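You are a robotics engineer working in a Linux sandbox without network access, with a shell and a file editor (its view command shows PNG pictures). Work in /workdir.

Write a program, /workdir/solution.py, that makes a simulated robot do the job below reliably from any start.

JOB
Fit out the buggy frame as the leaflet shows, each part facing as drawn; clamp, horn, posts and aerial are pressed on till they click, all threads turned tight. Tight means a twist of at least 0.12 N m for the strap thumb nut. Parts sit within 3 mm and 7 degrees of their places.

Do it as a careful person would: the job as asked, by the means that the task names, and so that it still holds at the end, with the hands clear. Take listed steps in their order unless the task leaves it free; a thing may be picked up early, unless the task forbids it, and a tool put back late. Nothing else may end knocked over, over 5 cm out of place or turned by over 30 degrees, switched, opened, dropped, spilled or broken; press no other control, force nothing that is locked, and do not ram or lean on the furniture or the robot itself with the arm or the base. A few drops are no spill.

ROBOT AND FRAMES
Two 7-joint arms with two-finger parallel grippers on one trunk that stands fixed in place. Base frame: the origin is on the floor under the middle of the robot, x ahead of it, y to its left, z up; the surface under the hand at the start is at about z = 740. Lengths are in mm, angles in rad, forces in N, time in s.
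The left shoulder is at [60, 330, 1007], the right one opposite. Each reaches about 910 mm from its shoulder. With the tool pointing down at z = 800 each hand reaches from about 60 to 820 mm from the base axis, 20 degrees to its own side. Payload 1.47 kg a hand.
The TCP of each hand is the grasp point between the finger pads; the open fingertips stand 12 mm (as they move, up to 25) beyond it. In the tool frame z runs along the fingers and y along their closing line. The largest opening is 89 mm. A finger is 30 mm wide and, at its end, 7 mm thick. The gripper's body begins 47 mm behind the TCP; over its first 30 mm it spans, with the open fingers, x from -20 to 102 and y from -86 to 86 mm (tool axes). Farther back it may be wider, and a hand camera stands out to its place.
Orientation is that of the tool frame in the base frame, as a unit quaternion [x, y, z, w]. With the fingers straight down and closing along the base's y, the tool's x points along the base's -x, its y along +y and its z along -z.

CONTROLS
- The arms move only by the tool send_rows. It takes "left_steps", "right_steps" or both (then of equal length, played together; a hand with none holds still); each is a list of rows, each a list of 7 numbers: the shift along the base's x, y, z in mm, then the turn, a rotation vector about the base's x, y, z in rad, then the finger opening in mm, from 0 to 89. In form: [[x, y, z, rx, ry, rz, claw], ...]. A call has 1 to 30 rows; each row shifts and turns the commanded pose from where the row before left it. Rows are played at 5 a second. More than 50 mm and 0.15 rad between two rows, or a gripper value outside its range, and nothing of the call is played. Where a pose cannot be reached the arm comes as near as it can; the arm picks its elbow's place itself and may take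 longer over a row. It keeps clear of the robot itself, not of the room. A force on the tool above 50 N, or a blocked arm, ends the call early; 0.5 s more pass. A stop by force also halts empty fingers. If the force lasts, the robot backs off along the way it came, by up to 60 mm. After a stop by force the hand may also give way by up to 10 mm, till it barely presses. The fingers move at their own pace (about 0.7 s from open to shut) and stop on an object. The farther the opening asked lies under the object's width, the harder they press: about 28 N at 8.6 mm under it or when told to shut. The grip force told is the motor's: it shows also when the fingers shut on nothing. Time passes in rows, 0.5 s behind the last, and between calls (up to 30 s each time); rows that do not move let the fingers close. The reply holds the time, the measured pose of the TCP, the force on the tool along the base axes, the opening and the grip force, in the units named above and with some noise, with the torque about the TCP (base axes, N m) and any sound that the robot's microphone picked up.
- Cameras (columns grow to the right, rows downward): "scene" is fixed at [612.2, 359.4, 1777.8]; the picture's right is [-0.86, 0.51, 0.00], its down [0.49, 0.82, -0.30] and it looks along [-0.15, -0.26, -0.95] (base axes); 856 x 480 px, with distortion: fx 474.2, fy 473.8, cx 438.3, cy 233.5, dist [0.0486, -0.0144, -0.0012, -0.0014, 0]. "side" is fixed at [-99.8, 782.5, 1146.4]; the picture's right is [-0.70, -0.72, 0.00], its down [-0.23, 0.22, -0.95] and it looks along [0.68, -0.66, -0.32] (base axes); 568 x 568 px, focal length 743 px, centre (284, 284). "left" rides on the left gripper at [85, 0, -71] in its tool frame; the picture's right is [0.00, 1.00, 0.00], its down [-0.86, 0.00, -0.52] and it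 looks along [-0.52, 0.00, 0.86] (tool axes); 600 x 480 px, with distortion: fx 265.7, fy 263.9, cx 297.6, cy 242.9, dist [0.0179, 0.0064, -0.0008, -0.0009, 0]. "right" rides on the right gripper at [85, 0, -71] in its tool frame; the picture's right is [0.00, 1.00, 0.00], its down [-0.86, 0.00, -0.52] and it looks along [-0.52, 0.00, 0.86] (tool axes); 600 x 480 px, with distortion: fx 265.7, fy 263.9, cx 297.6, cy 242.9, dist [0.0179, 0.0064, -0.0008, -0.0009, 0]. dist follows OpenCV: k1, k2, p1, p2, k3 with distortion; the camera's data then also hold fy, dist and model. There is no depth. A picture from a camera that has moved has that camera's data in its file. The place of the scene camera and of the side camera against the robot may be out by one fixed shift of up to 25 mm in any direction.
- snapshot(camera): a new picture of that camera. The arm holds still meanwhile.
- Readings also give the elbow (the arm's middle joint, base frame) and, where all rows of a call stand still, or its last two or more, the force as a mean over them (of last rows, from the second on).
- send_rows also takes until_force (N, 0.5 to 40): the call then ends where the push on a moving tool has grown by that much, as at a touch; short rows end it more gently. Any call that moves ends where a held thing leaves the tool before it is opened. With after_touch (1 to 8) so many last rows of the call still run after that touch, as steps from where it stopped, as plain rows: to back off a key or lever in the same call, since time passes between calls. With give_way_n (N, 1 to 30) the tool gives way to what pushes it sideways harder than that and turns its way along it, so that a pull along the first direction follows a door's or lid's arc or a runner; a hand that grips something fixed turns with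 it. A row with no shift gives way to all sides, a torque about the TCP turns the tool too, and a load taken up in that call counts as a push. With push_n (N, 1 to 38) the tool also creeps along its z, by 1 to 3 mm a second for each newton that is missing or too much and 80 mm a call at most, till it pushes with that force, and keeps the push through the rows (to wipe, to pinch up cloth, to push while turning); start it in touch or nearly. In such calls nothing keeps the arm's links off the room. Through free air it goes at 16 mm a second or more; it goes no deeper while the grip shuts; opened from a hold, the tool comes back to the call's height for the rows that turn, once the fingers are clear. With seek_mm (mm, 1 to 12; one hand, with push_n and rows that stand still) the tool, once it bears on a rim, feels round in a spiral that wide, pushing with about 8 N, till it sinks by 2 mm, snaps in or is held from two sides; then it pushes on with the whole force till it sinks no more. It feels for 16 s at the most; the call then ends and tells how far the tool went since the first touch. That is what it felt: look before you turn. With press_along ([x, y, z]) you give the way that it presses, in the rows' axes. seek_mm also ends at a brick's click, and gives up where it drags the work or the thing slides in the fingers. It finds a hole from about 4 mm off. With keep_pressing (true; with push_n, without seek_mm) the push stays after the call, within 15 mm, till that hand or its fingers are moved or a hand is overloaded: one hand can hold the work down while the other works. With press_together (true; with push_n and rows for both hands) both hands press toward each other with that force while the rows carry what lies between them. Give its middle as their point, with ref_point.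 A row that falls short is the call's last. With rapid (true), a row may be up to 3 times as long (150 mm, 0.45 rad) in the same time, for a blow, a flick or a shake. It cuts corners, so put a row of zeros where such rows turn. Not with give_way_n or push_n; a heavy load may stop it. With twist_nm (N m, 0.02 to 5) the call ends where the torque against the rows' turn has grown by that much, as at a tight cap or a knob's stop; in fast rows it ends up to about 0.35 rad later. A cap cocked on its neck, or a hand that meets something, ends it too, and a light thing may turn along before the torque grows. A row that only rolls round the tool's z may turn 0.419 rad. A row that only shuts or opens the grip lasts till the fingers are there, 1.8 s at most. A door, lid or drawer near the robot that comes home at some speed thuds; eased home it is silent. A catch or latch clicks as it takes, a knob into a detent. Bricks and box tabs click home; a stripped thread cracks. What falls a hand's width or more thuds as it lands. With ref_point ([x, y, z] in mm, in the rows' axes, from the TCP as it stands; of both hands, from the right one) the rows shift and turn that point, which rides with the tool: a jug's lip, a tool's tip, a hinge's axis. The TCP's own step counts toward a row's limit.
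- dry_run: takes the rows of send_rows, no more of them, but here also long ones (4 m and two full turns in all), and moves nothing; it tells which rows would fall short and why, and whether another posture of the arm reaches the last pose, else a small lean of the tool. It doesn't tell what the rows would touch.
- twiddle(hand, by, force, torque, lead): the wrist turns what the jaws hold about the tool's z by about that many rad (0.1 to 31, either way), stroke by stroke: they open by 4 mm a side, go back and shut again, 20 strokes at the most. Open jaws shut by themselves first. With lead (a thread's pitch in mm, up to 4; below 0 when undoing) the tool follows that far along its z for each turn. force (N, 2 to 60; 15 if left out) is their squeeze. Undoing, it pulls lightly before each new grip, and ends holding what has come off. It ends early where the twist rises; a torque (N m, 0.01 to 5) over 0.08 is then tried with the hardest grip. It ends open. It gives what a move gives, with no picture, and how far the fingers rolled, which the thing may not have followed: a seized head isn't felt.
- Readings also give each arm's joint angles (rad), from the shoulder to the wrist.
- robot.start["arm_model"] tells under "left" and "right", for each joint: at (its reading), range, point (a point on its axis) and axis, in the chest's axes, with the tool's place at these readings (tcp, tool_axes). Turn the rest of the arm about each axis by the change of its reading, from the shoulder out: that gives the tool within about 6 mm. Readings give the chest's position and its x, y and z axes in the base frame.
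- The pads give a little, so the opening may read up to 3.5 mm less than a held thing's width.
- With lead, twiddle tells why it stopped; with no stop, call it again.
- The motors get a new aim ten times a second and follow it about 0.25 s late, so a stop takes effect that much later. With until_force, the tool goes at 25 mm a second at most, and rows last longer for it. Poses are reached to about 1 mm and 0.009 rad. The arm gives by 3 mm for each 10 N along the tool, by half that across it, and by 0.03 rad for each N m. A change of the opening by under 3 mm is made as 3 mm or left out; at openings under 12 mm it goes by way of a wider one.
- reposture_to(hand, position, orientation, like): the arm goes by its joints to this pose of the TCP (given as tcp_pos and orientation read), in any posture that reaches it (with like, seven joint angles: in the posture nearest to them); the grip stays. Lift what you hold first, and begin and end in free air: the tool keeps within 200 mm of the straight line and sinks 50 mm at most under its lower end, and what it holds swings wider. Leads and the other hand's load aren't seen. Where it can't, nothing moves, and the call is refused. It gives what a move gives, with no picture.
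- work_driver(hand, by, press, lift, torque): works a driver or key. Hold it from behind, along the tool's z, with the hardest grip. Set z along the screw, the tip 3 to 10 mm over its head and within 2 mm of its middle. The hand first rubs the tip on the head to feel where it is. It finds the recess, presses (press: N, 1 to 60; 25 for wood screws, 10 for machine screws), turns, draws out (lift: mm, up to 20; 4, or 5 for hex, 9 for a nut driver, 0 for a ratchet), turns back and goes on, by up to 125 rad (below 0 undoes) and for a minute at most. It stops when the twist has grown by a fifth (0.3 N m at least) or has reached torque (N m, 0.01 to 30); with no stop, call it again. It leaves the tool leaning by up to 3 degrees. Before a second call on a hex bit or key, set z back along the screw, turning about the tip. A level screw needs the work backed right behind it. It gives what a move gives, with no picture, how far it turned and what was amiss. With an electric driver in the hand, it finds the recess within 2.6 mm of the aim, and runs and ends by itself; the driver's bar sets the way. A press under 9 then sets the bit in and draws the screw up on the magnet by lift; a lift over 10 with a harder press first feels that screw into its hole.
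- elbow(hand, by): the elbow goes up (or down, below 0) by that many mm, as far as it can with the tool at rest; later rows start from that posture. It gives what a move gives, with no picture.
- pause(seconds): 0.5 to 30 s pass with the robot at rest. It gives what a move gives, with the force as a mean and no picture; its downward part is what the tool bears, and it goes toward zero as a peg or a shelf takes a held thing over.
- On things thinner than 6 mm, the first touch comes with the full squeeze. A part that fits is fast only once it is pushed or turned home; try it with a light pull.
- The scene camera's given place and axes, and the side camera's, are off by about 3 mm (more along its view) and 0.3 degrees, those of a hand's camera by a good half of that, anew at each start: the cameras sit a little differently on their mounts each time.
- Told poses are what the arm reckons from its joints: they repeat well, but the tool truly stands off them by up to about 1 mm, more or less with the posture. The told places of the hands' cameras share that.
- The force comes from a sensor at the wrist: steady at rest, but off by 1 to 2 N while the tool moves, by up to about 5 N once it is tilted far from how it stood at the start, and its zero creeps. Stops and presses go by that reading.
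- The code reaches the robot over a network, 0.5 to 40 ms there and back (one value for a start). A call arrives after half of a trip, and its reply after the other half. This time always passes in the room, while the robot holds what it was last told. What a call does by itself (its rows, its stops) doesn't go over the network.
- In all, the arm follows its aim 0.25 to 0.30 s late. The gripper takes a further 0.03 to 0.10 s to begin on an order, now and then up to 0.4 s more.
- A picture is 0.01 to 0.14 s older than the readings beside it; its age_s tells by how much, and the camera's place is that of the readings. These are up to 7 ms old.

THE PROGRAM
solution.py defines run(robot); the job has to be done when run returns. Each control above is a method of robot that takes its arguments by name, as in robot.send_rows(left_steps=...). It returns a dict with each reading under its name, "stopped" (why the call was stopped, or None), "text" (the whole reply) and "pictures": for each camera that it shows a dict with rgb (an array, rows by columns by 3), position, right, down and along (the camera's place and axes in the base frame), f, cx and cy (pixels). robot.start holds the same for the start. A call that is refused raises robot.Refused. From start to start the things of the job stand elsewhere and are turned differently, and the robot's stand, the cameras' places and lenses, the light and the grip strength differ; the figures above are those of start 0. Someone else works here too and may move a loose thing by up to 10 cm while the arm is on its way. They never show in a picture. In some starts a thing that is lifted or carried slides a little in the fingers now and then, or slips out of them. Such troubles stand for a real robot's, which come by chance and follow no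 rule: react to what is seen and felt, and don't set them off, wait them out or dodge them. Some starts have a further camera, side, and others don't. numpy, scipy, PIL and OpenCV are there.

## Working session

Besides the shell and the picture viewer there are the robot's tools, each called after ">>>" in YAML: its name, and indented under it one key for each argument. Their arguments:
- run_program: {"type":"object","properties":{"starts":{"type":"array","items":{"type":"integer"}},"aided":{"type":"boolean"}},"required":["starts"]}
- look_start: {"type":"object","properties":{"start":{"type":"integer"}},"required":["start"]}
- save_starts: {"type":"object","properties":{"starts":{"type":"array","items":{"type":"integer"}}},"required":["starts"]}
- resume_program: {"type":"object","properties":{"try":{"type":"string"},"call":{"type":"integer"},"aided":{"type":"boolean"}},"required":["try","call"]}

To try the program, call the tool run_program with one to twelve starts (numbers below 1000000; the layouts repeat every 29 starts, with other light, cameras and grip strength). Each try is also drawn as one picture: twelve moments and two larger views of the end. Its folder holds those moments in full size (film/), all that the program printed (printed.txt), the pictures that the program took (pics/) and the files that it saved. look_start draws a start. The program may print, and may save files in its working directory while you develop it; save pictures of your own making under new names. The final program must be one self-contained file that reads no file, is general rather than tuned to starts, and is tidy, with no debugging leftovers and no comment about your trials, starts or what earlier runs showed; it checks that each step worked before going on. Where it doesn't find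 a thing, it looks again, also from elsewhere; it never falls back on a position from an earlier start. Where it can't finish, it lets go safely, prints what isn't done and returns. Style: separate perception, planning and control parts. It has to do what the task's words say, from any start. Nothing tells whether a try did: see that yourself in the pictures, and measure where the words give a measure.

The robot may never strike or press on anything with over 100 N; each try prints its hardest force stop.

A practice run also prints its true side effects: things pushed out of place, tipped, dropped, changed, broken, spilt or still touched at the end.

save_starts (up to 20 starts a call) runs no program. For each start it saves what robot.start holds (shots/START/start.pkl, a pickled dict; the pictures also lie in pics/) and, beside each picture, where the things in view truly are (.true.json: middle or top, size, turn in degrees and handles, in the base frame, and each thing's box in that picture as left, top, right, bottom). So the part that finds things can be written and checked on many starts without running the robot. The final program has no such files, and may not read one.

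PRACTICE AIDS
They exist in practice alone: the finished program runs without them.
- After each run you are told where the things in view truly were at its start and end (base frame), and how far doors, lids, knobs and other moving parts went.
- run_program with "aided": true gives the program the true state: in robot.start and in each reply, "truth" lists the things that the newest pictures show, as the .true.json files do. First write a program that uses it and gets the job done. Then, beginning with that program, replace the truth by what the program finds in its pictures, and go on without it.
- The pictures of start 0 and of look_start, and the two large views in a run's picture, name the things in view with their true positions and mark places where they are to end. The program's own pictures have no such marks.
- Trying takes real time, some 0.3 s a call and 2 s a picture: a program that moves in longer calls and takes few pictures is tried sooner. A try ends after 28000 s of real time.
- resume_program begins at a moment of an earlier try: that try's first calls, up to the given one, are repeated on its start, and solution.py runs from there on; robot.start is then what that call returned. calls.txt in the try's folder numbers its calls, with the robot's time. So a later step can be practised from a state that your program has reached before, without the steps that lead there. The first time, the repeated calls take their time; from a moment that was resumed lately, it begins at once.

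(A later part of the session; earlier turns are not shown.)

```bash
cd /workdir; cat dev/src/b_models.py
```

```text
# ======================================================================================
# Models of the things
# ======================================================================================

# Each colour as it looks in even light, and how much darker and brighter it may be lit.
PALETTE = {
    "table": ((170, 150, 115), 0.5, 1.4), "black": ((58, 57, 55), 0.3, 1.7),
    "plate": ((130, 135, 137), 0.55, 1.2), "steel": ((175, 175, 172), 0.4, 1.5),
    "white": ((185, 182, 173), 0.6, 1.4), "red": ((175, 45, 42), 0.4, 1.5),
    "green": ((52, 112, 58), 0.45, 1.6), "orange": ((190, 102, 42), 0.5, 1.4),
    "purple": ((105, 68, 145), 0.35, 1.5), "yellow": ((185, 150, 42), 0.45, 1.4),
    "blue": ((42, 92, 160), 0.4, 1.5), "lime": ((160, 170, 45), 0.5, 1.4),
    "brass": ((165, 120, 50), 0.5, 1.4), "board": ((140, 105, 70), 0.55, 1.2),
    "hole": ((20, 20, 20), 0.0, 3.0), "finger": ((35, 34, 32), 0.3, 1.7),
}
GREYS = ("black", "plate", "steel", "white")
VIVID = ("red", "green", "orange", "purple", "blue")
COLOUR_NAMES = list(PALETTE)
COLOURS = np.array([colour for colour, _, _ in PALETTE.values()], float)
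# Colour steps are weighed so that a change of hue counts for more than a shadow.
_SHADE = unit(COLOURS[0])
CONTRAST = 2.0 * np.eye(3) - 1.3 * np.outer(_SHADE, _SHADE)


def block(colour, x, y, length, width, low, high, sharp=True):
    return box(colour, x - length / 2, x + length / 2, y - width / 2, y + width / 2, low, high, sharp)


def walls(colour, x, y, length, width, low, high, thick=2.5):
    """Four walls round a pocket of the given inner size."""
    return [wall for side in (0.5, -0.5) for wall in (
        block(colour, x, y + side * (width + thick), length + 2 * thick, thick, low, high),
        block(colour, x + side * (length + thick), y, thick, width, low, high))]


def chamfered(a, b, cut):
    return mirrored([(a, b - cut), (a - cut, b), (cut - a, b), (-a, b - cut)])


def hole(x, y, level, radius):
    return peg("hole", x, y, level - 0.1, level + 0.1, radius, sides=12)


def frame_solids():
    """The buggy frame: x points to its front, z is the height over the table."""
    solids = [slab("plate", mirrored([(106.6, 18), (95.6, 56), (71.6, 73), (-91, 73), (-111, 58)]), 0, 3.3),
              box("plate", -150, 165, -20, 20, 0, 3.3, sharp=False),
              slab("black", mirrored([(200, 40), (176, 44), (160, 20.3)]), 0, 3.3),
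              rod("blue", (-107, 0, 8.8), (107, 0, 8.8), 2.2),
              block("blue", -107.8, 37.6, 3.6, 36.8, 3.3, 40.2),
              block("green", -12, 36, 29.6, 27.6, 3.3, 3.6),
              block("orange", 30, 36, 21.8, 25.6, 3.3, 3.6),
              block("purple", 73, 36, 35.8, 15.4, 3.3, 3.6),
              peg("black", 58, 63, 3.3, 11.6, 6.4), peg("black", 58, 63, 11.6, 18.2, 2.1)]
    for x, y, length, width, top in ((-66, 38, 51.5, 37.5, 11.6), (-12, 36, 35.5, 33.5, 9.8),
                                     (30, 36, 27.5, 31.5, 9.8), (73, 36, 41.5, 21.5, 9.8),
                                     (0, -38, 133.5, 47.5, 10.9), (-66, 12, 17.3, 9, 10.3),
                                     (-66, 64, 17.3, 9, 10.3)):
        solids += walls("black", x, y, length, width, 3.3, top)
    for end in (1, -1):
        axle = 128.5 * end
        solids += [peg("black", 78 * end, -38, 3.3, 27.2, 4.35), peg("steel", 78 * end, -38, 27.2, 39.2, 2.5),
                   peg("steel", 186, 28 * end, 3.3, 35, 2.5), block("black", axle, 0, 44, 38.2, 3.3, 29.1)]
        solids += walls("black", axle, 0, 6.5, 31.5, 29.1, 37.9)
        for side in (1, -1):
            solids += [peg("steel", axle + k * 15.1, side * 12.1, 29.1, 31.3, 2.3, sides=12) for k in (1, -1)]
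            solids += [slab("black", [(axle + dx, side * y) for dx, y in ((-23, 20), (23, 20), (9, 82), (-9, 82))],
                            4, 28, sharp=False),
                       rod("blue", (axle, side * 82, 16), (axle, side * 97, 16), 6, sharp=False)]
    return solids


def stay_solids(colour, height):
    wing = [(16, 11.5), (42, height - 11.4), (42, height - 2.6), (39.4, height)]
    return [block(colour, 0, 0, 5, 30, 0, 11.5),
            slab(colour, wing + [(-y, z) for y, z in reversed(wing)], -2.5, 2.5, axis=0)]


LEAFLET_HEIGHT, LEAFLET_SLOPE = 300, 1.9


def leaflet_shape(right, left):
    """A leaflet on its stand: it leans back along x from its lower edge."""
    top = LEAFLET_HEIGHT / LEAFLET_SLOPE
    return Shape([slab("white", [(0, 0), (top, 0), (top, LEAFLET_HEIGHT)], right, left, axis=1, sharp=False)], 40)


@dataclass
class Kind:
    """A sort of thing: how it looks, how it may lie, and where it can be pinched.

    rests are the directions that may point down; the first ones, as many as usual tells, are to be
    expected. It looks the same in so many turns about its z (ROUND for any). A pinch is a point,
    a closing line and a width; the spare ones serve where it has fallen over. If it is two-faced, its
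    underside looks much like its top. Its weight is in N.
    """
    solids: list
    key: str
    rests: list
    turns: int = 1
    pinches: list = ()
    spares: list = ()
    spacing: float = 1.5
    usual: int = 1
    rounding: float = 0.0
    two_faced: bool = False
    weight: float = 0.5

    def shape(self):
        return Shape(self.solids, self.spacing, self.rounding)

    def variants(self, place):
        return [place @ flat_pose(0, 0, 0, 2 * np.pi * k / self.turns) for k in range(self.turns)]

    def downs(self):
        """For each of its rests, all the like directions."""
        return np.array([[like[:3, :3] @ unit(down) for like in self.variants(np.eye(4))] for down in self.rests])

    def tipped(self, down, towards):
        """Directions from a rest's towards another one that, pointing down, let it fall back on that rest."""
        axis = np.cross(unit(down), towards)
        ways = turn(np.outer(np.arange(6) * 0.2, unit(axis))) @ unit(down)
        heights = ((self.shape.corners - self.shape.skin.mean(0)) @ ways.T).max(0)
        rising = np.cumprod(np.diff(heights) > 0) * (np.linalg.norm(axis) > 0.1)
        return [ways[k] for k in (2, 4) if rising[k]]

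    def resting(self, down, x, y, level, yaw):
        """Its pose with that direction down and its middle over x, y."""
        axes = turn(Z * yaw) @ Rotation.align_vectors([-Z], [down])[0].as_matrix()
        middle = axes @ self.shape.middle
        return pose((x - middle[0], y - middle[1], level - (self.shape.corners @ axes[2]).min()), axes)


ROUND = 24
SOCKET = 28, 79  # where a stay stands on the rack; the other one mirrors it
KINDS = {
    "frame": Kind(frame_solids(), "plate", [-Z], spacing=2.0),
    "rack": Kind([block("board", 0, 0, 108, 220, 0, 8)], "board", [-Z], 2, spacing=2.0),
    "holders": Kind([wall for side in (1, -1) for wall in walls("board", side * SOCKET[0], SOCKET[1], 6.5, 31.5, 8, 17)]
                    + [peg("board", x, y, 8, 17, 2.5, sides=8) for x in (30, -30) for y in (15, -33, -81)],
                    "board", [-Z], spacing=2.0),
    "cradle": Kind([block("board", 0, 0, 82, 62, 0, 8)], "board", [-Z], 2, spacing=2.0),
    "servo": Kind([block("purple", 0, 0, 40, 20, 0, 25.6), block("black", 0, 0, 40, 20, 25.6, 35),
                   peg("black", 10, 0, 35, 37.7, 6.4), peg("brass", 10, 0, 37.7, 40.7, 2.5, sides=12),
                   peg("brass", 10, 0, 40.7, 43.3, 2.5, 1, sides=12)],
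                  "purple", [-Z, Y, -Y, X, -X], 1, [((0, 0, 22), Y, 20), ((0, 0, 22), X, 40)]),
    "receiver": Kind([block("orange", 0, 0, 26, 30, 0, 18)]
                     + [block("black", x, y, 2.9, 6.9, 18, 18.1)
                        for x in (-7.5, -2.5, 2.5, 7.5) for y in (9.5, -9.5)],
                     "orange", [-Z, Y, X, Z], 2, [((0, 0, 15.5), Y, 30), ((0, 0, 15.5), X, 26)],
                     [((0, 0, 4), Y, 30), ((0, 0, 4), X, 26)], rounding=1.3),
    "controller": Kind([block("green", 0, 0, 34, 32, 0, 16.5)]
                       + [block("steel", 0, 4.06 * k, 28, 1.5, 16.5, 23) for k in range(-3, 4)],
                       "green", [-Z, Y, X, Z], 2, [((0, 0, 15.5), Y, 32), ((0, 0, 15.5), X, 34)],
                       [((0, 0, 5), Y, 32), ((0, 0, 5), X, 34)], rounding=0.4),
    "motor": Kind([peg("steel", 0, 0, -24.5, 16, 18, sides=32), peg("red", 0, 0, 16, 24.5, 18, sides=32),
                   peg("brass", 0, 0, -37.5, -30.5, 5.5, sides=12)],
                  "steel", [-X, Z], ROUND, [((0, 0, 0), Y, 36)], rounding=0.9, weight=1.8),
    "pack": Kind([block("yellow", 0, 0, 119.4, 46, 0, 23), block("black", 0, 0, 99.6, 29.8, 23, 23.1)]
                 + [block("black", x, 0, 6.3, 46, 0, 23) for x in (62.85, -62.85)],
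                 "yellow", [-Z, Y, Z, X], 2, [((0, 0, 17), Y, 46)],
                 [((0, 0, 11.5), Z, 23), ((-30, 0, 17), Y, 46), ((-30, 0, 6), Y, 46), ((-30, 0, 11.5), Z, 23)],
                 rounding=0.8, weight=3.4),
    "horn": Kind([peg("red", 0, 0, 0, 12.3, 6.9, sides=24), box("red", -3, 3, -24.6, -5, 7.7, 11.9),
                  peg("steel", 0, 0, 12.3, 13.8, 2.2, sides=10, sharp=False),
                  peg("steel", 0, -20.8, 11.9, 16.5, 1.9, sides=8, sharp=False), hole(0, 0, 0, 3.3)],
                 "red", [(1, -0.156, 0), (-1, -0.156, 0), -Z, (0, -0.4, -0.917), (0, -0.16, 1)], 1,
                 [((0, 0, 10), X, 13.9), ((-1.3, -8.8, 9.8), (0.154, 0.988, 0), 31.8),
                  ((1.3, -8.8, 9.8), (-0.154, 0.988, 0), 31.8), ((0, 0, 6.9), Z, 13.8)],
                 [((0, 0, 3), X, 13.9)], spacing=1.0, usual=3, rounding=0.5),
    "clamp": Kind([block("yellow", 0, 0, 15.6, 59.6, 37.6, 45.7)]
                  + [block("yellow", 0, y, 15.6, 7.6, 0.3, 37.6) for y in (26, -26)],
                  "yellow", [X, -Z, Z, Y], 2,
                  [((0, 0, 34), Y, 59.6), ((0, 0, 41), X, 15.6), ((0, 0, 41.6), Z, 8.1)],
                  [((0, 0, 18), Y, 59.6), ((-4, 0, 22), Y, 59.6)]),
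    "buffer": Kind([slab("black", mirrored([(22.8, 8), (19, 25.6), (8.9, 44.9), (-7.1, 61.8), (-18, 61.8)]), 0, 17.8),
                    hole(0, 28, 17.8, 3.5), hole(0, -28, 17.8, 3.5)],
                   "black", [-Z, -X], 1, [((2.4, 0, 10), X, 40.8)], [((16, 0, 8.9), Z, 17.8)]),
    "strap": Kind([slab("white", chamfered(88, 9, 4), 0, 5.2), block("white", 0, 0, 51, 7.2, 5.2, 17.5),
                   hole(78, 0, 5.2, 3), hole(-78, 0, 5.2, 3)],
                  "white", [-Z, (0, 1, 0.44), Z], 2, [((0, 0, 14.5), Y, 7.2), ((0, 0, 14.5), X, 51)],
                  [((44, -7, 2.6), Z, 5.2), ((0, 0, 2.6), Y, 18)]),
    "brace": Kind([slab("white", chamfered(12, 45, 5), 0, 4.2), block("white", 0, 0, 7, 26.8, 4.2, 15.5),
                   hole(0, 28, 4.2, 3.5), hole(0, -28, 4.2, 3.5)],
                  "white", [-Z, (1, 0, 0.75), Z], 2, [((0, 0, 13.4), X, 7), ((0, 0, 13.4), Y, 26.8)],
                  [((-9, 32, 2.1), Z, 4.2), ((0, 0, 2.1), X, 24)]),
    "nut": Kind([peg("red", 0, 0, 3, 11.5, 10.9, sides=28), peg("red", 0, 0, 0, 3, 7), hole(0, 0, 11.5, 2.8),
                 hole(0, 0, 0, 2.8)], "red", [-Z, Z, X], ROUND, [((0, 0, 7.5), Y, 21.8)],
                [((0, 0, 3.5), Y, 21.8)], spacing=1.0, two_faced=True),
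    "tall stay": Kind(stay_solids("blue", 52), "blue", [-Z, X], 2, [((0, 0, 40), X, 5)], [((-2.5, 0, 45), Y, 84)]),
    "short stay": Kind(stay_solids("red", 38), "red", [-Z, X], 2, [((0, 0, 27), X, 5)], [((-2.5, 0, 31), Y, 84)]),
    "post": Kind([peg("black", 0, 0, 0, 16.6, 6.9), peg("black", 0, 0, 16.6, 20, 6.9, 3.45),
                  peg("black", 0, 0, 20, 55.3, 3.45, sides=16), peg("black", 0, 0, 55.3, 59.5, 3.45, 2, sides=16)],
                 "black", [-Z, (1, 0, 0.09)], ROUND, [((0, 0, 32), Y, 6.9)], [((0, 0, 9), Y, 13.8)],
                 spacing=1.0),
    "aerial": Kind([peg("lime", 0, 0, 0, 17, 6.2), peg("lime", 0, 0, 17, 21, 6.2, 1.5),
                    peg("lime", 0, 0, 21, 89.6, 1.5, sides=12), peg("black", 0, 0, 89.6, 96.7, 2.4, sides=12)],
                   "lime", [-Z, (1, 0, 0.048)], ROUND, [((0, 0, 33), Y, 3)],
                   [((0, 0, 9), Y, 12.4), ((0, 0, 60), Y, 3)], spacing=1.0),
}


SPLINE = (10, 0, 37.7)
STAYS = ("tall stay", "short stay")
RACKED = STAYS + ("post", "aerial")


@dataclass
class Step:
    """A part's seat in the frame's axes, how far it slides in, and how it is made fast.

    A part with a crown is pressed on that point by the shut fingers, any other one on its shoulder.
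    """
    name: str
    seat: np.ndarray
    entry: float
    fastening: str = None
    crown: tuple = None


STEPS = [
    Step("servo", pose((73, 36, 3.9)), 6.2),
    Step("receiver", pose((30, 36, 3.9)), 6.2),
    Step("controller", pose((-12, 36, 3.9)), 6.2),
    Step("motor", pose((-66, 38, 21.7), np.array([Z, -Y, X]).T), 8.0),
    Step("pack", pose((0, -38, 3.9)), 7.3),
    Step("horn", pose((83, 36, 41.6)), 5.6, "click", (0, 0, 13)),
    Step("clamp", pose((-66, 38, 3.9)), 6.5, "click", (0, 0, 45.7)),
    Step("buffer", pose((186, 0, 3.9)), 31.2),
    Step("strap", pose((0, -38, 27.3)), 12.0),
    Step("brace", pose((186, 0, 21.8)), 13.3),
    Step("nut", pose((78, -38, 32.7)), 7.0, "thread"),
    Step("nut", pose((-78, -38, 32.7)), 7.0, "thread"),
    Step("tall stay", pose((-128.5, 0, 29.9)), 8.2),
    Step("short stay", pose((128.5, 0, 29.9)), 8.2),
    Step("post", pose((186, 28, 26.7)), 8.4, "click"),
    Step("post", pose((186, -28, 26.7)), 8.4, "click"),
    Step("aerial", pose((58, 63, 11.6)), 6.6, "click"),
]


def finger_outline(half_width, tip, cut):
    return [(-half_width, -38), (half_width, -38), (half_width, tip - cut), (half_width - cut, tip),
            (cut - half_width, tip), (-half_width, tip - cut)]


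# A finger has its origin at the tip of its pad's face; a knuckle swings about the x axis.
FINGER = Shape([slab("finger", finger_outline(14.4, -1.8, 1.7), -0.1, 1.9, axis=1),
                slab("finger", finger_outline(15.9, -0.7, 2.4), 1.9, 6.7, axis=1),
                box("finger", -7.9, 7.9, 6.7, 13.6, -45, -9.1)], 1.5)
LINK = Shape([slab("finger", [(4, -39), (15, -39), (44, -70), (40, -80), (20, -66), (4, -50)], -8, 8, axis=0,
                   sharp=False)], 4.0)
KNUCKLE = Shape([box("finger", -15, 15, 0, 62, -7, 7, sharp=False)], 4.0)
PALM = Shape([Solid("white", *[np.array([(x, 50, z), (x, -50, z), (-x, -50, z), (-x, 50, z)], float)
                               for x, z in ((24, -48), (38, -100))], sharp=False)], 4.0)
CASING = Shape([box("white", -40, 40, -48, 48, -185, -100, sharp=False),
                box("black", -56, -30, -17, 17, -121, -83, sharp=False),
                slab("black", [(102, -61), (70, -78), (30, -130), (36, -150), (118, -88)], -19, 19, axis=1,
                     sharp=False)], 5.0)


def fingertip(opening):
    """How far the fingertips stand beyond the TCP."""
    return np.sqrt(55 ** 2 - (opening / 2 - 8.95) ** 2) - 29.6


def gripper_bodies(tool, opening):
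    """The two fingers, then the rest of the gripper that its own camera sees."""
    sides = [tool, tool @ flat_pose(0, 0, 0, np.pi)]
    tips = [side @ pose((0, opening / 2, fingertip(opening))) for side in sides]
    swing = pose((0, 20, -74.5), turn(X * np.arccos((opening / 2 - 8.95) / 55)))
    return ([(FINGER, tip) for tip in tips] + [(LINK, tip) for tip in tips]
            + [(KNUCKLE, side @ swing) for side in sides] + [(PALM, tool)])


def merged(bodies):
    """One shape from several bodies (shape, pose)."""
    return Shape([Solid(s.colour, carry(place, s.bottom), carry(place, s.top), s.sharp)
                  for shape, place in bodies for s in shape.solids], 1.5)
```

```bash
cd /workdir; cat dev/src/d_search.py
```

```text
@dataclass(eq=False)
class Thing:
    name: str
    place: np.ndarray = None
    score: float = 0.0
    seated: bool = False

    @property
    def kind(self):
        return KINDS[self.name]

    @property
    def body(self):
        return self.kind.shape, self.place

    @property
    def middle(self):
        return carry(self.place, self.kind.shape.middle)

    @property
    def down(self):
        """Of the directions that may point down as it rests, the one that comes nearest to that."""
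        return min(np.vstack(self.kind.downs), key=lambda down: down @ self.place[2, :3])

    @property
    def fallen(self):
        """Whether it lies otherwise than is to be expected."""
        return (self.kind.downs[:self.kind.usual] @ self.down).max() < 0.99

    def nearest(self, seat):
        """Of the like poses at a seat, the one that it is turned most like."""
        return min(self.kind.variants(seat), key=lambda place: angle_between(place, self.place))

    def misfit(self, seat):
        """How far it is off a seat: in mm at its middle, and as the angles of its lean and its turn."""
        nearest = self.nearest(seat)
        lean = np.arccos(np.clip(seat[:3, 2] @ self.place[:3, 2], -1, 1))
        twist = abs(yaw_of(inverse(nearest) @ self.place)) * (self.kind.turns != ROUND)
        return np.linalg.norm(self.middle - carry(nearest, self.kind.shape.middle)), lean, twist

    def lookalikes(self):
        """The thing in other poses that are easily mistaken for its own."""
        axes, shape = self.place[:3, :3], self.kind.shape
        places = [turned(self.place, angle * axes @ self.down, self.middle) for angle in (np.pi, np.pi / 2)]
        if axes[2, 2] < -0.9 or (axes[2, 2] > 0.9 and self.kind.two_faced):
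            places.append(turned(self.place, np.pi * axes[:, 0], self.middle))
        if shape.radius > 45:
            places += [shifted(self.place, by * axes[:, np.ptp(shape.corners, axis=0).argmax()]) for by in (11, -11)]
        return [Thing(self.name, place) for place in places]


def likeness(shape, places, view, span=0.0):
    """Of poses with one middle, slid level by up to span, the one most like the view in colour.

    Gives that likeness, from 0 to 1, and the pose.
    """
    middle = carry(places[0], shape.middle)
    sight, distance = unit(middle - view.eye), np.linalg.norm(middle - view.eye)
    first = unit(np.cross(view.place[:3, 1], sight))
    pitch = max(shape.grain, 0.7 * distance / view.focal[0])
    inner = int(shape.radius / np.sqrt(max(1 - (shape.radius / distance) ** 2, 0.4)) / pitch) + 4
    slide = int(span / pitch)
    ticks = np.arange(-inner - slide, inner + slide + 1) * pitch
    grid = middle + ticks[None, :, None] * first + ticks[:, None, None] * np.cross(sight, first)
    core = grid[slide:len(grid) - slide, slide:len(grid) - slide]
    rays = unit(core - view.eye).reshape(-1, 3)
    seen = view.read(view.open, grid)
    matches = {colour: seen * view.read(view.match(COLOUR_NAMES[colour]), grid) + (1 - seen) * 0.4
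               for colour in set(shape.colours)}
    best = -1.0, places[0]
    for place in places:
        _, colours, bodies = cast([(shape, place)], view.eye, rays)
        colours = np.where(bodies == 0, colours, -1).reshape(core.shape[:2])
        scores, total = 0, 1e-9
        for colour, match in matches.items():
            patch = np.uint8(colours == colour)
            if patch.any():
                ring = cv2.dilate(patch, np.ones((3, 3)), iterations=3) * (colours < 0)
                weight = np.sqrt(patch.sum())
                template = patch / patch.sum() - 0.7 * ring / max(ring.sum(), 1)
                scores += weight * cv2.matchTemplate(match, np.float32(template), cv2.TM_CCORR)
                total += weight
        scores = np.atleast_2d(scores / total)
        row, column = np.unravel_index(scores.argmax(), scores.shape)
        if scores.max() > best[0]:
            ray = grid[inner + row, inner + column] - view.eye
            best = scores.max(), shifted(place, view.eye + ray * (middle[2] - view.eye[2]) / ray[2] - middle)
    return best


def best_views(points, views, most):
    """The views that show the points best: whole, near and from above."""
    merits = []
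    for view in views:
        sight = points.mean(0) - view.eye
        shown = view.read(view.open, points[None]).mean() * (sight @ view.place[:3, 2] > 0)
        merits.append((shown > 0.4) * shown ** 3 * -sight[2] / (sight @ sight))
    return [views[i] for i in np.argsort(merits)[::-1][:most] if merits[i] > 0]


def few_points(shape, place, count=40):
    return carry(place, shape.skin[::len(shape.skin) // count + 1])


LYING = (3, 3, 0.2, 0.002, 0.002, 0.08)
LEANING = (3, 3, 4, 0.2, 0.2, 0.1)


def preference(views, first, second, others):
    """How clearly the views show the first bodies rather than the second ones, from -1 to 1."""
    votes = [np.zeros(1)]
    for view in views:
        mask = view.covered(first + second, 0) * view.open
        stride = int(np.sqrt(mask.sum() / 3000)) + 1
        mask = mask[::stride, ::stride] > 0
        if mask.any():
            rays, colours = view.rays(stride * np.argwhere(mask)[:, ::-1]), np.zeros((2, *mask.shape), int)
            for image, bodies in zip(colours, (first, second)):
                image[mask] = cast(bodies + others, view.eye, rays)[1]
            differ = cv2.morphologyEx(np.uint8(colours[0] != colours[1]), cv2.MORPH_OPEN, np.ones((2, 2))) > 0
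            matches = np.take_along_axis(np.array([view.match(name)[::stride, ::stride] for name in PALETTE]),
                                         colours, 0)
            votes.append((matches[0] - matches[1])[differ])
    votes = np.hstack(votes)
    return votes.sum() / (np.abs(votes).sum() + 0.03 * len(votes) + 5)


def judged(thing, views, others, freedom, expected=False):
    """The thing fitted to the views together, with a score from 0 to 1 for its outline and colours.

    If it is expected there, like colours round it do not count against it.
    """
    shape = thing.kind.shape
    fit = fit_pose(shape, thing.place, views, freedom, [view.gripper + others for view in views],
                   slack=0.7 * (len(views) > 1))
    colours = np.mean([likeness(shape, [fit.place], view)[0] for view in views])
    if expected and colours < 0.7:
        colours = max(colours, 0.7 * preference(views, [(shape, fit.place)], [], others))
    plain = fit.place[2, 2] < -0.9 and not thing.kind.two_faced  # a plain underside fits almost any face
    odds = 0.85 if plain else 1.0
    return Thing(thing.name, fit.place, odds * np.sqrt(fit.share * max(colours, 0)))


def triangulated(thing, views):
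    """A thing's pose, moved to where the lines of sight to it meet."""
    shape, normal, pull = thing.kind.shape, 0.002 * np.eye(3), np.zeros(3)
    for view in views:
        sight = unit(carry(likeness(shape, [thing.place], view, 25)[1], shape.middle) - view.eye)
        across = np.eye(3) - np.outer(sight, sight)
        normal, pull = normal + across, pull + across @ (view.eye - thing.middle)
    return shifted(thing.place, np.linalg.solve(normal, pull))


def leaning(lying, views, others, level):
    """A thing that was fitted as lying flat, or a pose leaning on others that the views show better."""
    shape, best, tilts = lying.kind.shape, lying, [np.zeros(3)]
    if shape.radius < 30:
        tilts += [angle * turn(Z * way * np.pi / 3) @ X for angle in (0.35, 0.8) for way in range(6)]
    for start, tilt in itertools.product((lying.place, triangulated(lying, views)), tilts):
        thing = Thing(lying.name, turned(start, tilt, carry(start, shape.middle)))
        for _ in range(2):
            thing = judged(thing, views, others, LEANING, True)
        lowest = carry(thing.place, shape.corners)[:, 2].min()
        if thing.score > max(best.score, lying.score + 0.04) and lowest > level - 1.5:
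            best = thing
    return best if best is lying else likeliest(best, best.lookalikes(), views, others, LEANING)


def likeliest(best, rivals, views, others, freedom):
    """A fitted thing, or the one of its rivals that the views clearly show better."""
    for rival in rivals:
        rival = judged(rival, views, others, freedom, True)
        lead, needed = rival.score - best.score, 0.3 * (best.place[2, 2] > -0.9)
        if lead > -0.15 and 3 * lead + preference(views, [rival.body], [best.body], others) > needed:
            best = rival
    return best


def fit_held(thing, view, pads, others):
    """Fits a thing that is held at a point between the pads, and may have slid down or tipped there."""
    line = view.tool[:3, 1]
    down = unit(line * line[2] - Z)
    pivot, choices = carry(inverse(thing.place), pads), []
    for slide, tip in ((0, 0), (4.5, 0), (9, 0), (14, 0), (0, 0.35), (0, -0.35), (0, 0.7), (0, -0.7)):
        if tip and max(choice[1].share for choice in choices) > 0.4:
            break
        start = shifted(turned(thing.place, tip * line, pads), slide * down)
        axes = np.array([np.cross(line, down), line, down]).T if slide else view.tool[:3, :3]
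        freedom = (0.5, 0.6, 1.5, 0.012, 0.02, 0.015) if slide else (1.5, 0.6, 0.15, 0.012, 0.05, 0.015)
        fit = fit_pose(thing.kind.shape, start, [view], freedom, [view.gripper + others], axes, pivot, 10)
        aside = (carry(fit.place, pivot) - carry(start, pivot)) @ axes[:, 0]
        doubt = 0.02 * aside ** 2 + (0.12 + 0.005 * slide if slide else 0.3 * bool(tip))
        choices.append((fit.share - doubt, fit))
    return max(choices, key=lambda choice: choice[0])[1]


class Chart:
    """A grid of square cells over the table."""

    def __init__(self, cell):
        self.cell, self.corner = cell, np.array([120.0, -760.0])
        self.size = int(900 / cell), int(1380 / cell)
        self.centres = self.corner + cell * (np.dstack(np.indices(self.size)) + 0.5)

    def index(self, points):
        cells = ((points[..., :2] - self.corner) / self.cell).astype(int)
        return np.clip(cells[..., 0], 0, self.size[0] - 1), np.clip(cells[..., 1], 0, self.size[1] - 1)

    def at_level(self, level):
        return np.dstack([self.centres, np.broadcast_to(level, self.size)])

    def grown(self, image, by):
        width = 2 * int(round(by / self.cell)) + 1
        return cv2.dilate(image, cv2.getStructuringElement(cv2.MORPH_ELLIPSE, (width, width)))

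    def blurred(self, image, by):
        return cv2.GaussianBlur(image, (0, 0), by / self.cell)

    def heights(self, bodies, level):
        """The height of the highest body over each cell."""
        heights = np.full(self.size, level, np.float32)
        solids = [carry(place, np.vstack([s.bottom, s.top])) for shape, place in bodies for s in shape.solids]
        for corners in sorted(solids, key=lambda corners: corners[:, 2].max()):
            cells = np.rint(16 * ((corners[:, :2] - self.corner) / self.cell - 0.5)).astype(np.int32)
            cv2.fillConvexPoly(heights, cv2.convexHull(cells[:, ::-1].copy()), corners[:, 2].max(), shift=4)
        return heights

    def shrunk(self, image, by):
        return image.max() - self.grown(image.max() - image, by)

    def patches(self, image, area):
        """The connected patches of an image that are larger than area."""
        _, labels, stats, _ = cv2.connectedComponentsWithStats(image, connectivity=4)
        return image * (stats[labels, cv2.CC_STAT_AREA] * self.cell ** 2 > area)

    def around(self, point, radius):
        return np.float32(np.linalg.norm(self.centres - point[:2], axis=-1) < radius)


ROUGH, FINE = Chart(4.0), Chart(1.0)
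CLUTTER = 45  # the height taken for things that are not known


def search(name, rests, views, region, levels, known, most):
    """Things of a kind that the views show in a region of the rough chart, the likeliest first.

    levels holds the height that a thing would rest at over each cell, known the other bodies.
    """
    kind, guesses = KINDS[name], []
    shape = kind.shape
    alike = GREYS if kind.key in GREYS else [kind.key]
    unknown = [view.open * (1 - view.covered(known, 1, alike)) for view in views]
    evidences = {}
    for down in rests:
        lying = kind.resting(down, 0, 0, 0, 0)
        keyed = carry(lying, shape.skin[shape.skin_colours == COLOUR_NAMES.index(kind.key)])
        height = 5 * round(np.median(keyed[:, 2]) / 5)
        if height not in evidences:
            grid = ROUGH.at_level(levels + height)
            evidences[height] = region * (
                sum(view.read(view.match(kind.key) * mask, grid) for view, mask in zip(views, unknown))
                / np.maximum(sum(view.read(view.open, grid) for view in views), 1))
        reach = np.linalg.norm(carry(lying, shape.corners)[:, :2], axis=1).max()
        spread = max(0.8 * np.sqrt(keyed[:, :2].var(0).sum()), 5)
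        bumps = ROUGH.blurred(evidences[height], spread) - ROUGH.blurred(evidences[height], 2 * spread)
        peaks = np.argwhere((bumps == ROUGH.grown(bumps, 8)) & (bumps > max(0.02, 0.15 * bumps.max())))
        period = 2 * np.pi
        if abs(unit(down)[2]) > 0.999:
            period /= kind.turns if kind.turns < ROUND else np.inf
        yaws = np.linspace(0, period, int(period * reach / (3 * shape.grain)) + 1, endpoint=False)
        for cell in sorted(map(tuple, peaks), key=lambda cell: -bumps[cell])[:most]:
            places = [kind.resting(down, *ROUGH.centres[cell], levels[cell], yaw) for yaw in yaws]
            span = 0.4 * reach + np.hypot(*keyed.mean(0)[:2]) + 8
            for view in best_views(few_points(shape, places[0]), views, 2):
                score, place = likeness(shape, places, view, span)
                guesses.append(Thing(name, place, score))
    guesses.sort(key=lambda thing: -thing.score)
    found = []
    for guess in guesses[:6]:
        near = best_views(few_points(shape, guess.place), views, 3)
        if near and guess.score > max(0.25, 0.6 * guesses[0].score):
            fits = sorted((judged(guess, [view], known, LYING) for view in near), key=lambda thing: -thing.score)
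            found.append(Thing(name, fits[0].place, np.mean([thing.score for thing in fits[:2]])))
    return sorted(found, key=lambda thing: -thing.score)


def overlap(a, b):
    """The share of the smaller of two things that lies in or at the other, as seen from above."""
    a, b = sorted((a, b), key=lambda thing: thing.kind.shape.radius)
    hull = cv2.convexHull(np.float32(carry(b.place, b.kind.shape.corners)[:, :2]))
    return np.mean([cv2.pointPolygonTest(hull, (x, y), False) > 0 for x, y, _ in few_points(*a.body)])


class Scene:
    """What is known of the table and of the things on it."""

    def __init__(self, views, level):
        self.level, self.things, self.leaflets = level, [], []
        self.lost = {}    # for each name, the places where such a thing went missing
        self.haunts = []  # the part in work as it lay and as it is to sit: dropped there, it may fall in
        self.unknown = np.full(ROUGH.size, level, np.float32)
        self.bare = self.bare_table(views)
        self.top = cv2.fillConvexPoly(np.zeros_like(self.bare), cv2.convexHull(cv2.findNonZero(self.bare)), 1)

    def bodies(self, *without):
        return [thing.body for thing in self.things if thing not in without]

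    def named(self, *names):
        return [thing for thing in self.things if thing.name in names]

    def forget(self, thing):
        self.things.remove(thing)
        self.lost.setdefault(thing.name, []).append(thing.middle)

    def seat(self, step):
        """Where a step's part has to end; the horn goes where the servo really sits."""
        if step.name == "horn":
            servo = self.named("servo")[0].place
            return pose(carry(servo, SPLINE), self.named("frame")[0].place[:3, :3])
        return self.named("frame")[0].place @ step.seat

    def shown(self, views, images):
        """The cells where images of the views mostly say yes."""
        grid = ROUGH.at_level(self.level)
        seen = sum(view.read(view.open, grid) for view in views)
        return np.uint8(sum(view.read(view.open * image, grid) for view, image in zip(views, images))
                        > 0.4 * np.maximum(seen, 1))

    def bare_table(self, views):
        """The cells where the views show the table, or where known things hide it."""
        bare = self.shown(views, [np.maximum(view.match("table") - view.match("white"),
                                             view.covered(self.bodies() + self.leaflets, 3)) for view in views])
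        return ROUGH.patches(cv2.morphologyEx(bare, cv2.MORPH_OPEN, np.ones((3, 3))), 1e5)

    def spot(self, wanted, views, region, least, usual=True):
        """Those of the wanted things (names, repeated as often as they occur) that the views show."""
        wanted, known = list(wanted), self.bodies()
        bases = self.named("rack", "cradle") if usual else self.things
        levels = ROUGH.heights([thing.body for thing in bases], self.level)
        found = [thing for name in dict.fromkeys(wanted) for thing in search(
            name, KINDS[name].rests[:KINDS[name].usual if usual else None], views, region, levels, known, 8)]
        spotted = []
        for thing in sorted(found, key=lambda thing: -thing.score):
            rivals = spotted + [other for other in self.things if other.kind.key == thing.kind.key]
            if thing.name in wanted and thing.score > least and all(overlap(thing, other) < 0.3 for other in rivals):
                wanted.remove(thing.name)
                spotted.append(thing)
        return spotted

    def add(self, things):
        """Takes things in; they account for what was not known where they lie."""
        self.things += things
        explained = ROUGH.grown(ROUGH.heights([thing.body for thing in things], 0), 20) > 0
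        self.unknown[explained & (self.unknown <= self.level + CLUTTER)] = self.level
        return things

    def find(self, wanted, views, region, least, usual=True):
        """Takes in those of the wanted things that the views show."""
        return self.add(self.spot(wanted, views, region, least, usual))

    def take_stock(self, views):
        """Finds the frame, the stands and then the parts: first where they are usually laid out."""
        for name in ("frame", "rack", "cradle"):
            self.find([name], views, self.top, 0.45)
        self.find_leaflets(views)
        self.map_table(views)
        racked = ROUGH.heights([thing.body for thing in self.named("rack")], 0) > 0
        self.find([name for name in self.missing() if name in RACKED], views, racked, 0.45)
        for rack, stay in itertools.product(self.named("rack"), self.named(*STAYS)[:1]):
            x, y, _ = carry(inverse(rack.place), stay.middle)
            from_stay = flat_pose(x, y, 0, np.pi * (y < 0)) @ pose((-np.sign(x * y) * SOCKET[0], -SOCKET[1], 0))
            self.things.append(Thing("holders", rack.place @ from_stay))
        for frame in self.named("frame"):
            near = self.usable * ROUGH.around(frame.middle, 460)
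            near *= np.abs(ROUGH.centres[..., 1] - frame.middle[1]) < 380
            for region, least in ((near, 0.6), (self.usable, 0.65), (near, 0.5)):
                self.find(self.missing(), views, region, least)
        self.map_table(views)

    def missing(self):
        names = [step.name for step in STEPS]
        for thing in self.named(*names):
            names.remove(thing.name)
        return names

    def find_leaflets(self, views):
        """Finds the leaflets' stands, each by a straight stretch of the near edge of all that is paper."""
        paper = self.shown(views, [view.match("white") * (1 - view.covered(self.bodies(), 3)) for view in views])
        paper = ROUGH.grown(ROUGH.shrunk(ROUGH.grown(paper * ROUGH.shrunk(self.top, 20), 12), 20), 8)
        paper = ROUGH.patches(paper, 22000)
        columns = np.flatnonzero(paper.any(0))
        front = ROUGH.at_level(self.level)[paper.argmax(0)[columns], columns]
        while len(front):
            lines = []
            for yaw in np.radians(np.arange(-30, 30, 0.5)):
                depth, along, _ = (front @ turn(Z * yaw)).T
                near = depth[np.maximum(6 - np.abs(depth - depth[:, None]), 0).sum(1).argmax()]
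                on = np.flatnonzero(np.abs(depth - near) < 6)
                on = max(np.split(on, np.flatnonzero(np.diff(along[on]) > 60) + 1), key=len)
                lines.append(((6 - np.abs(depth[on] - near)).sum(), yaw, near, on, along[on]))
            _, yaw, near, on, along = max(lines, key=lambda line: line[0])
            if len(on) * ROUGH.cell < 120:
                break
            self.leaflets.append((leaflet_shape(along.min() - 4, along.max() + 4),
                                  pose(self.level * Z, turn(Z * yaw)) @ pose((near - 4) * X)))
            front = np.delete(front, np.s_[on[0]:on[-1] + 1], 0)

    def map_table(self, views):
        """Marks where things may lie, and guesses the height of all that is not known."""
        self.bare = self.bare_table(views)
        self.usable = ROUGH.grown(ROUGH.shrunk(ROUGH.grown(self.bare, 44), 44), 16)
        self.unknown = np.float32(self.level + CLUTTER * (1 - self.bare) * ROUGH.shrunk(self.top, 20))
        for shape, place in self.leaflets:
            depth, along, _ = carry(inverse(place), ROUGH.at_level(self.level)).transpose(2, 0, 1)
            under = (depth > 0) & (along > shape.lows[0, 1]) & (along < shape.highs[0, 1])
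            self.unknown[under] = self.level + np.minimum(10 + LEAFLET_SLOPE * depth[under], LEAFLET_HEIGHT)
            self.usable[under] = 0

    def ground(self, thing):
        """The heights of the table and of the larger things that a thing might lie on."""
        larger = [other for other in self.things if other.kind.shape.radius > thing.kind.shape.radius]
        return ROUGH.heights([other.body for other in larger if thing.fallen or other.name != "holders"], self.level)

    def unsettled(self, thing):
        """Whether a thing is at the edge of another, so that it may lean."""
        ground, skin = self.ground(thing), carry(thing.place, thing.kind.shape.skin)
        cells, heights = ROUGH.index(skin), skin[:, 2]
        return ((heights - ROUGH.grown(ground, 4)[cells]).min() < -2
                or (heights - ground[cells])[heights < heights.min() + 3].max() > 5)

    def refit(self, thing, views):
        """Brings a thing's pose up to date from close views, its lean too if there are several."""
        others = self.bodies(thing)
        best = judged(thing, views, others, LYING, True)
        rivals = best.lookalikes()
        if best.score < 0.5:
            rivals += search(thing.name, thing.kind.rests, views, ROUGH.around(thing.middle, 30),
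                             self.ground(thing), others, 2)[:2]
        best = likeliest(best, rivals, views, others, LYING)
        if len(views) > 1:
            best = leaning(best, views, others, self.level)
        if best.score < 0.38 or any(overlap(best, twin) > 0.5 for twin in self.named(thing.name) if twin is not thing):
            return False
        thing.place, thing.score = best.place, best.score
        return True

    def review(self, view, centre, *without):
        """Follows the loose things round a point that have moved, and forgets those that are gone."""
        for thing in self.named("rack", "cradle", *(step.name for step in STEPS)):
            if thing.seated or thing in without or np.linalg.norm(thing.middle - centre) > 160:
                continue
            nearer = [other.body for other in self.things
                      if other is not thing and other.middle[2] > thing.middle[2] - 3]
            shown = view.read(view.open * (1 - view.covered(nearer, 0)), few_points(*thing.body)[None]).mean()
            if shown > 0.75 and likeness(thing.kind.shape, [thing.place], view, 8)[0] < 0.2:
                note("    review:", thing.name, "has moved")  # DEV
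                self.forget(thing)
                self.find([thing.name], [view], ROUGH.around(thing.middle, 130), 0.55)

    def move_frame(self, place):
        """Moves the frame to a pose, and all that is seated on it."""
        change = place @ inverse(self.named("frame")[0].place)
        for thing in self.things:
            if thing.seated or thing.name == "frame":
                thing.place = change @ thing.place
```

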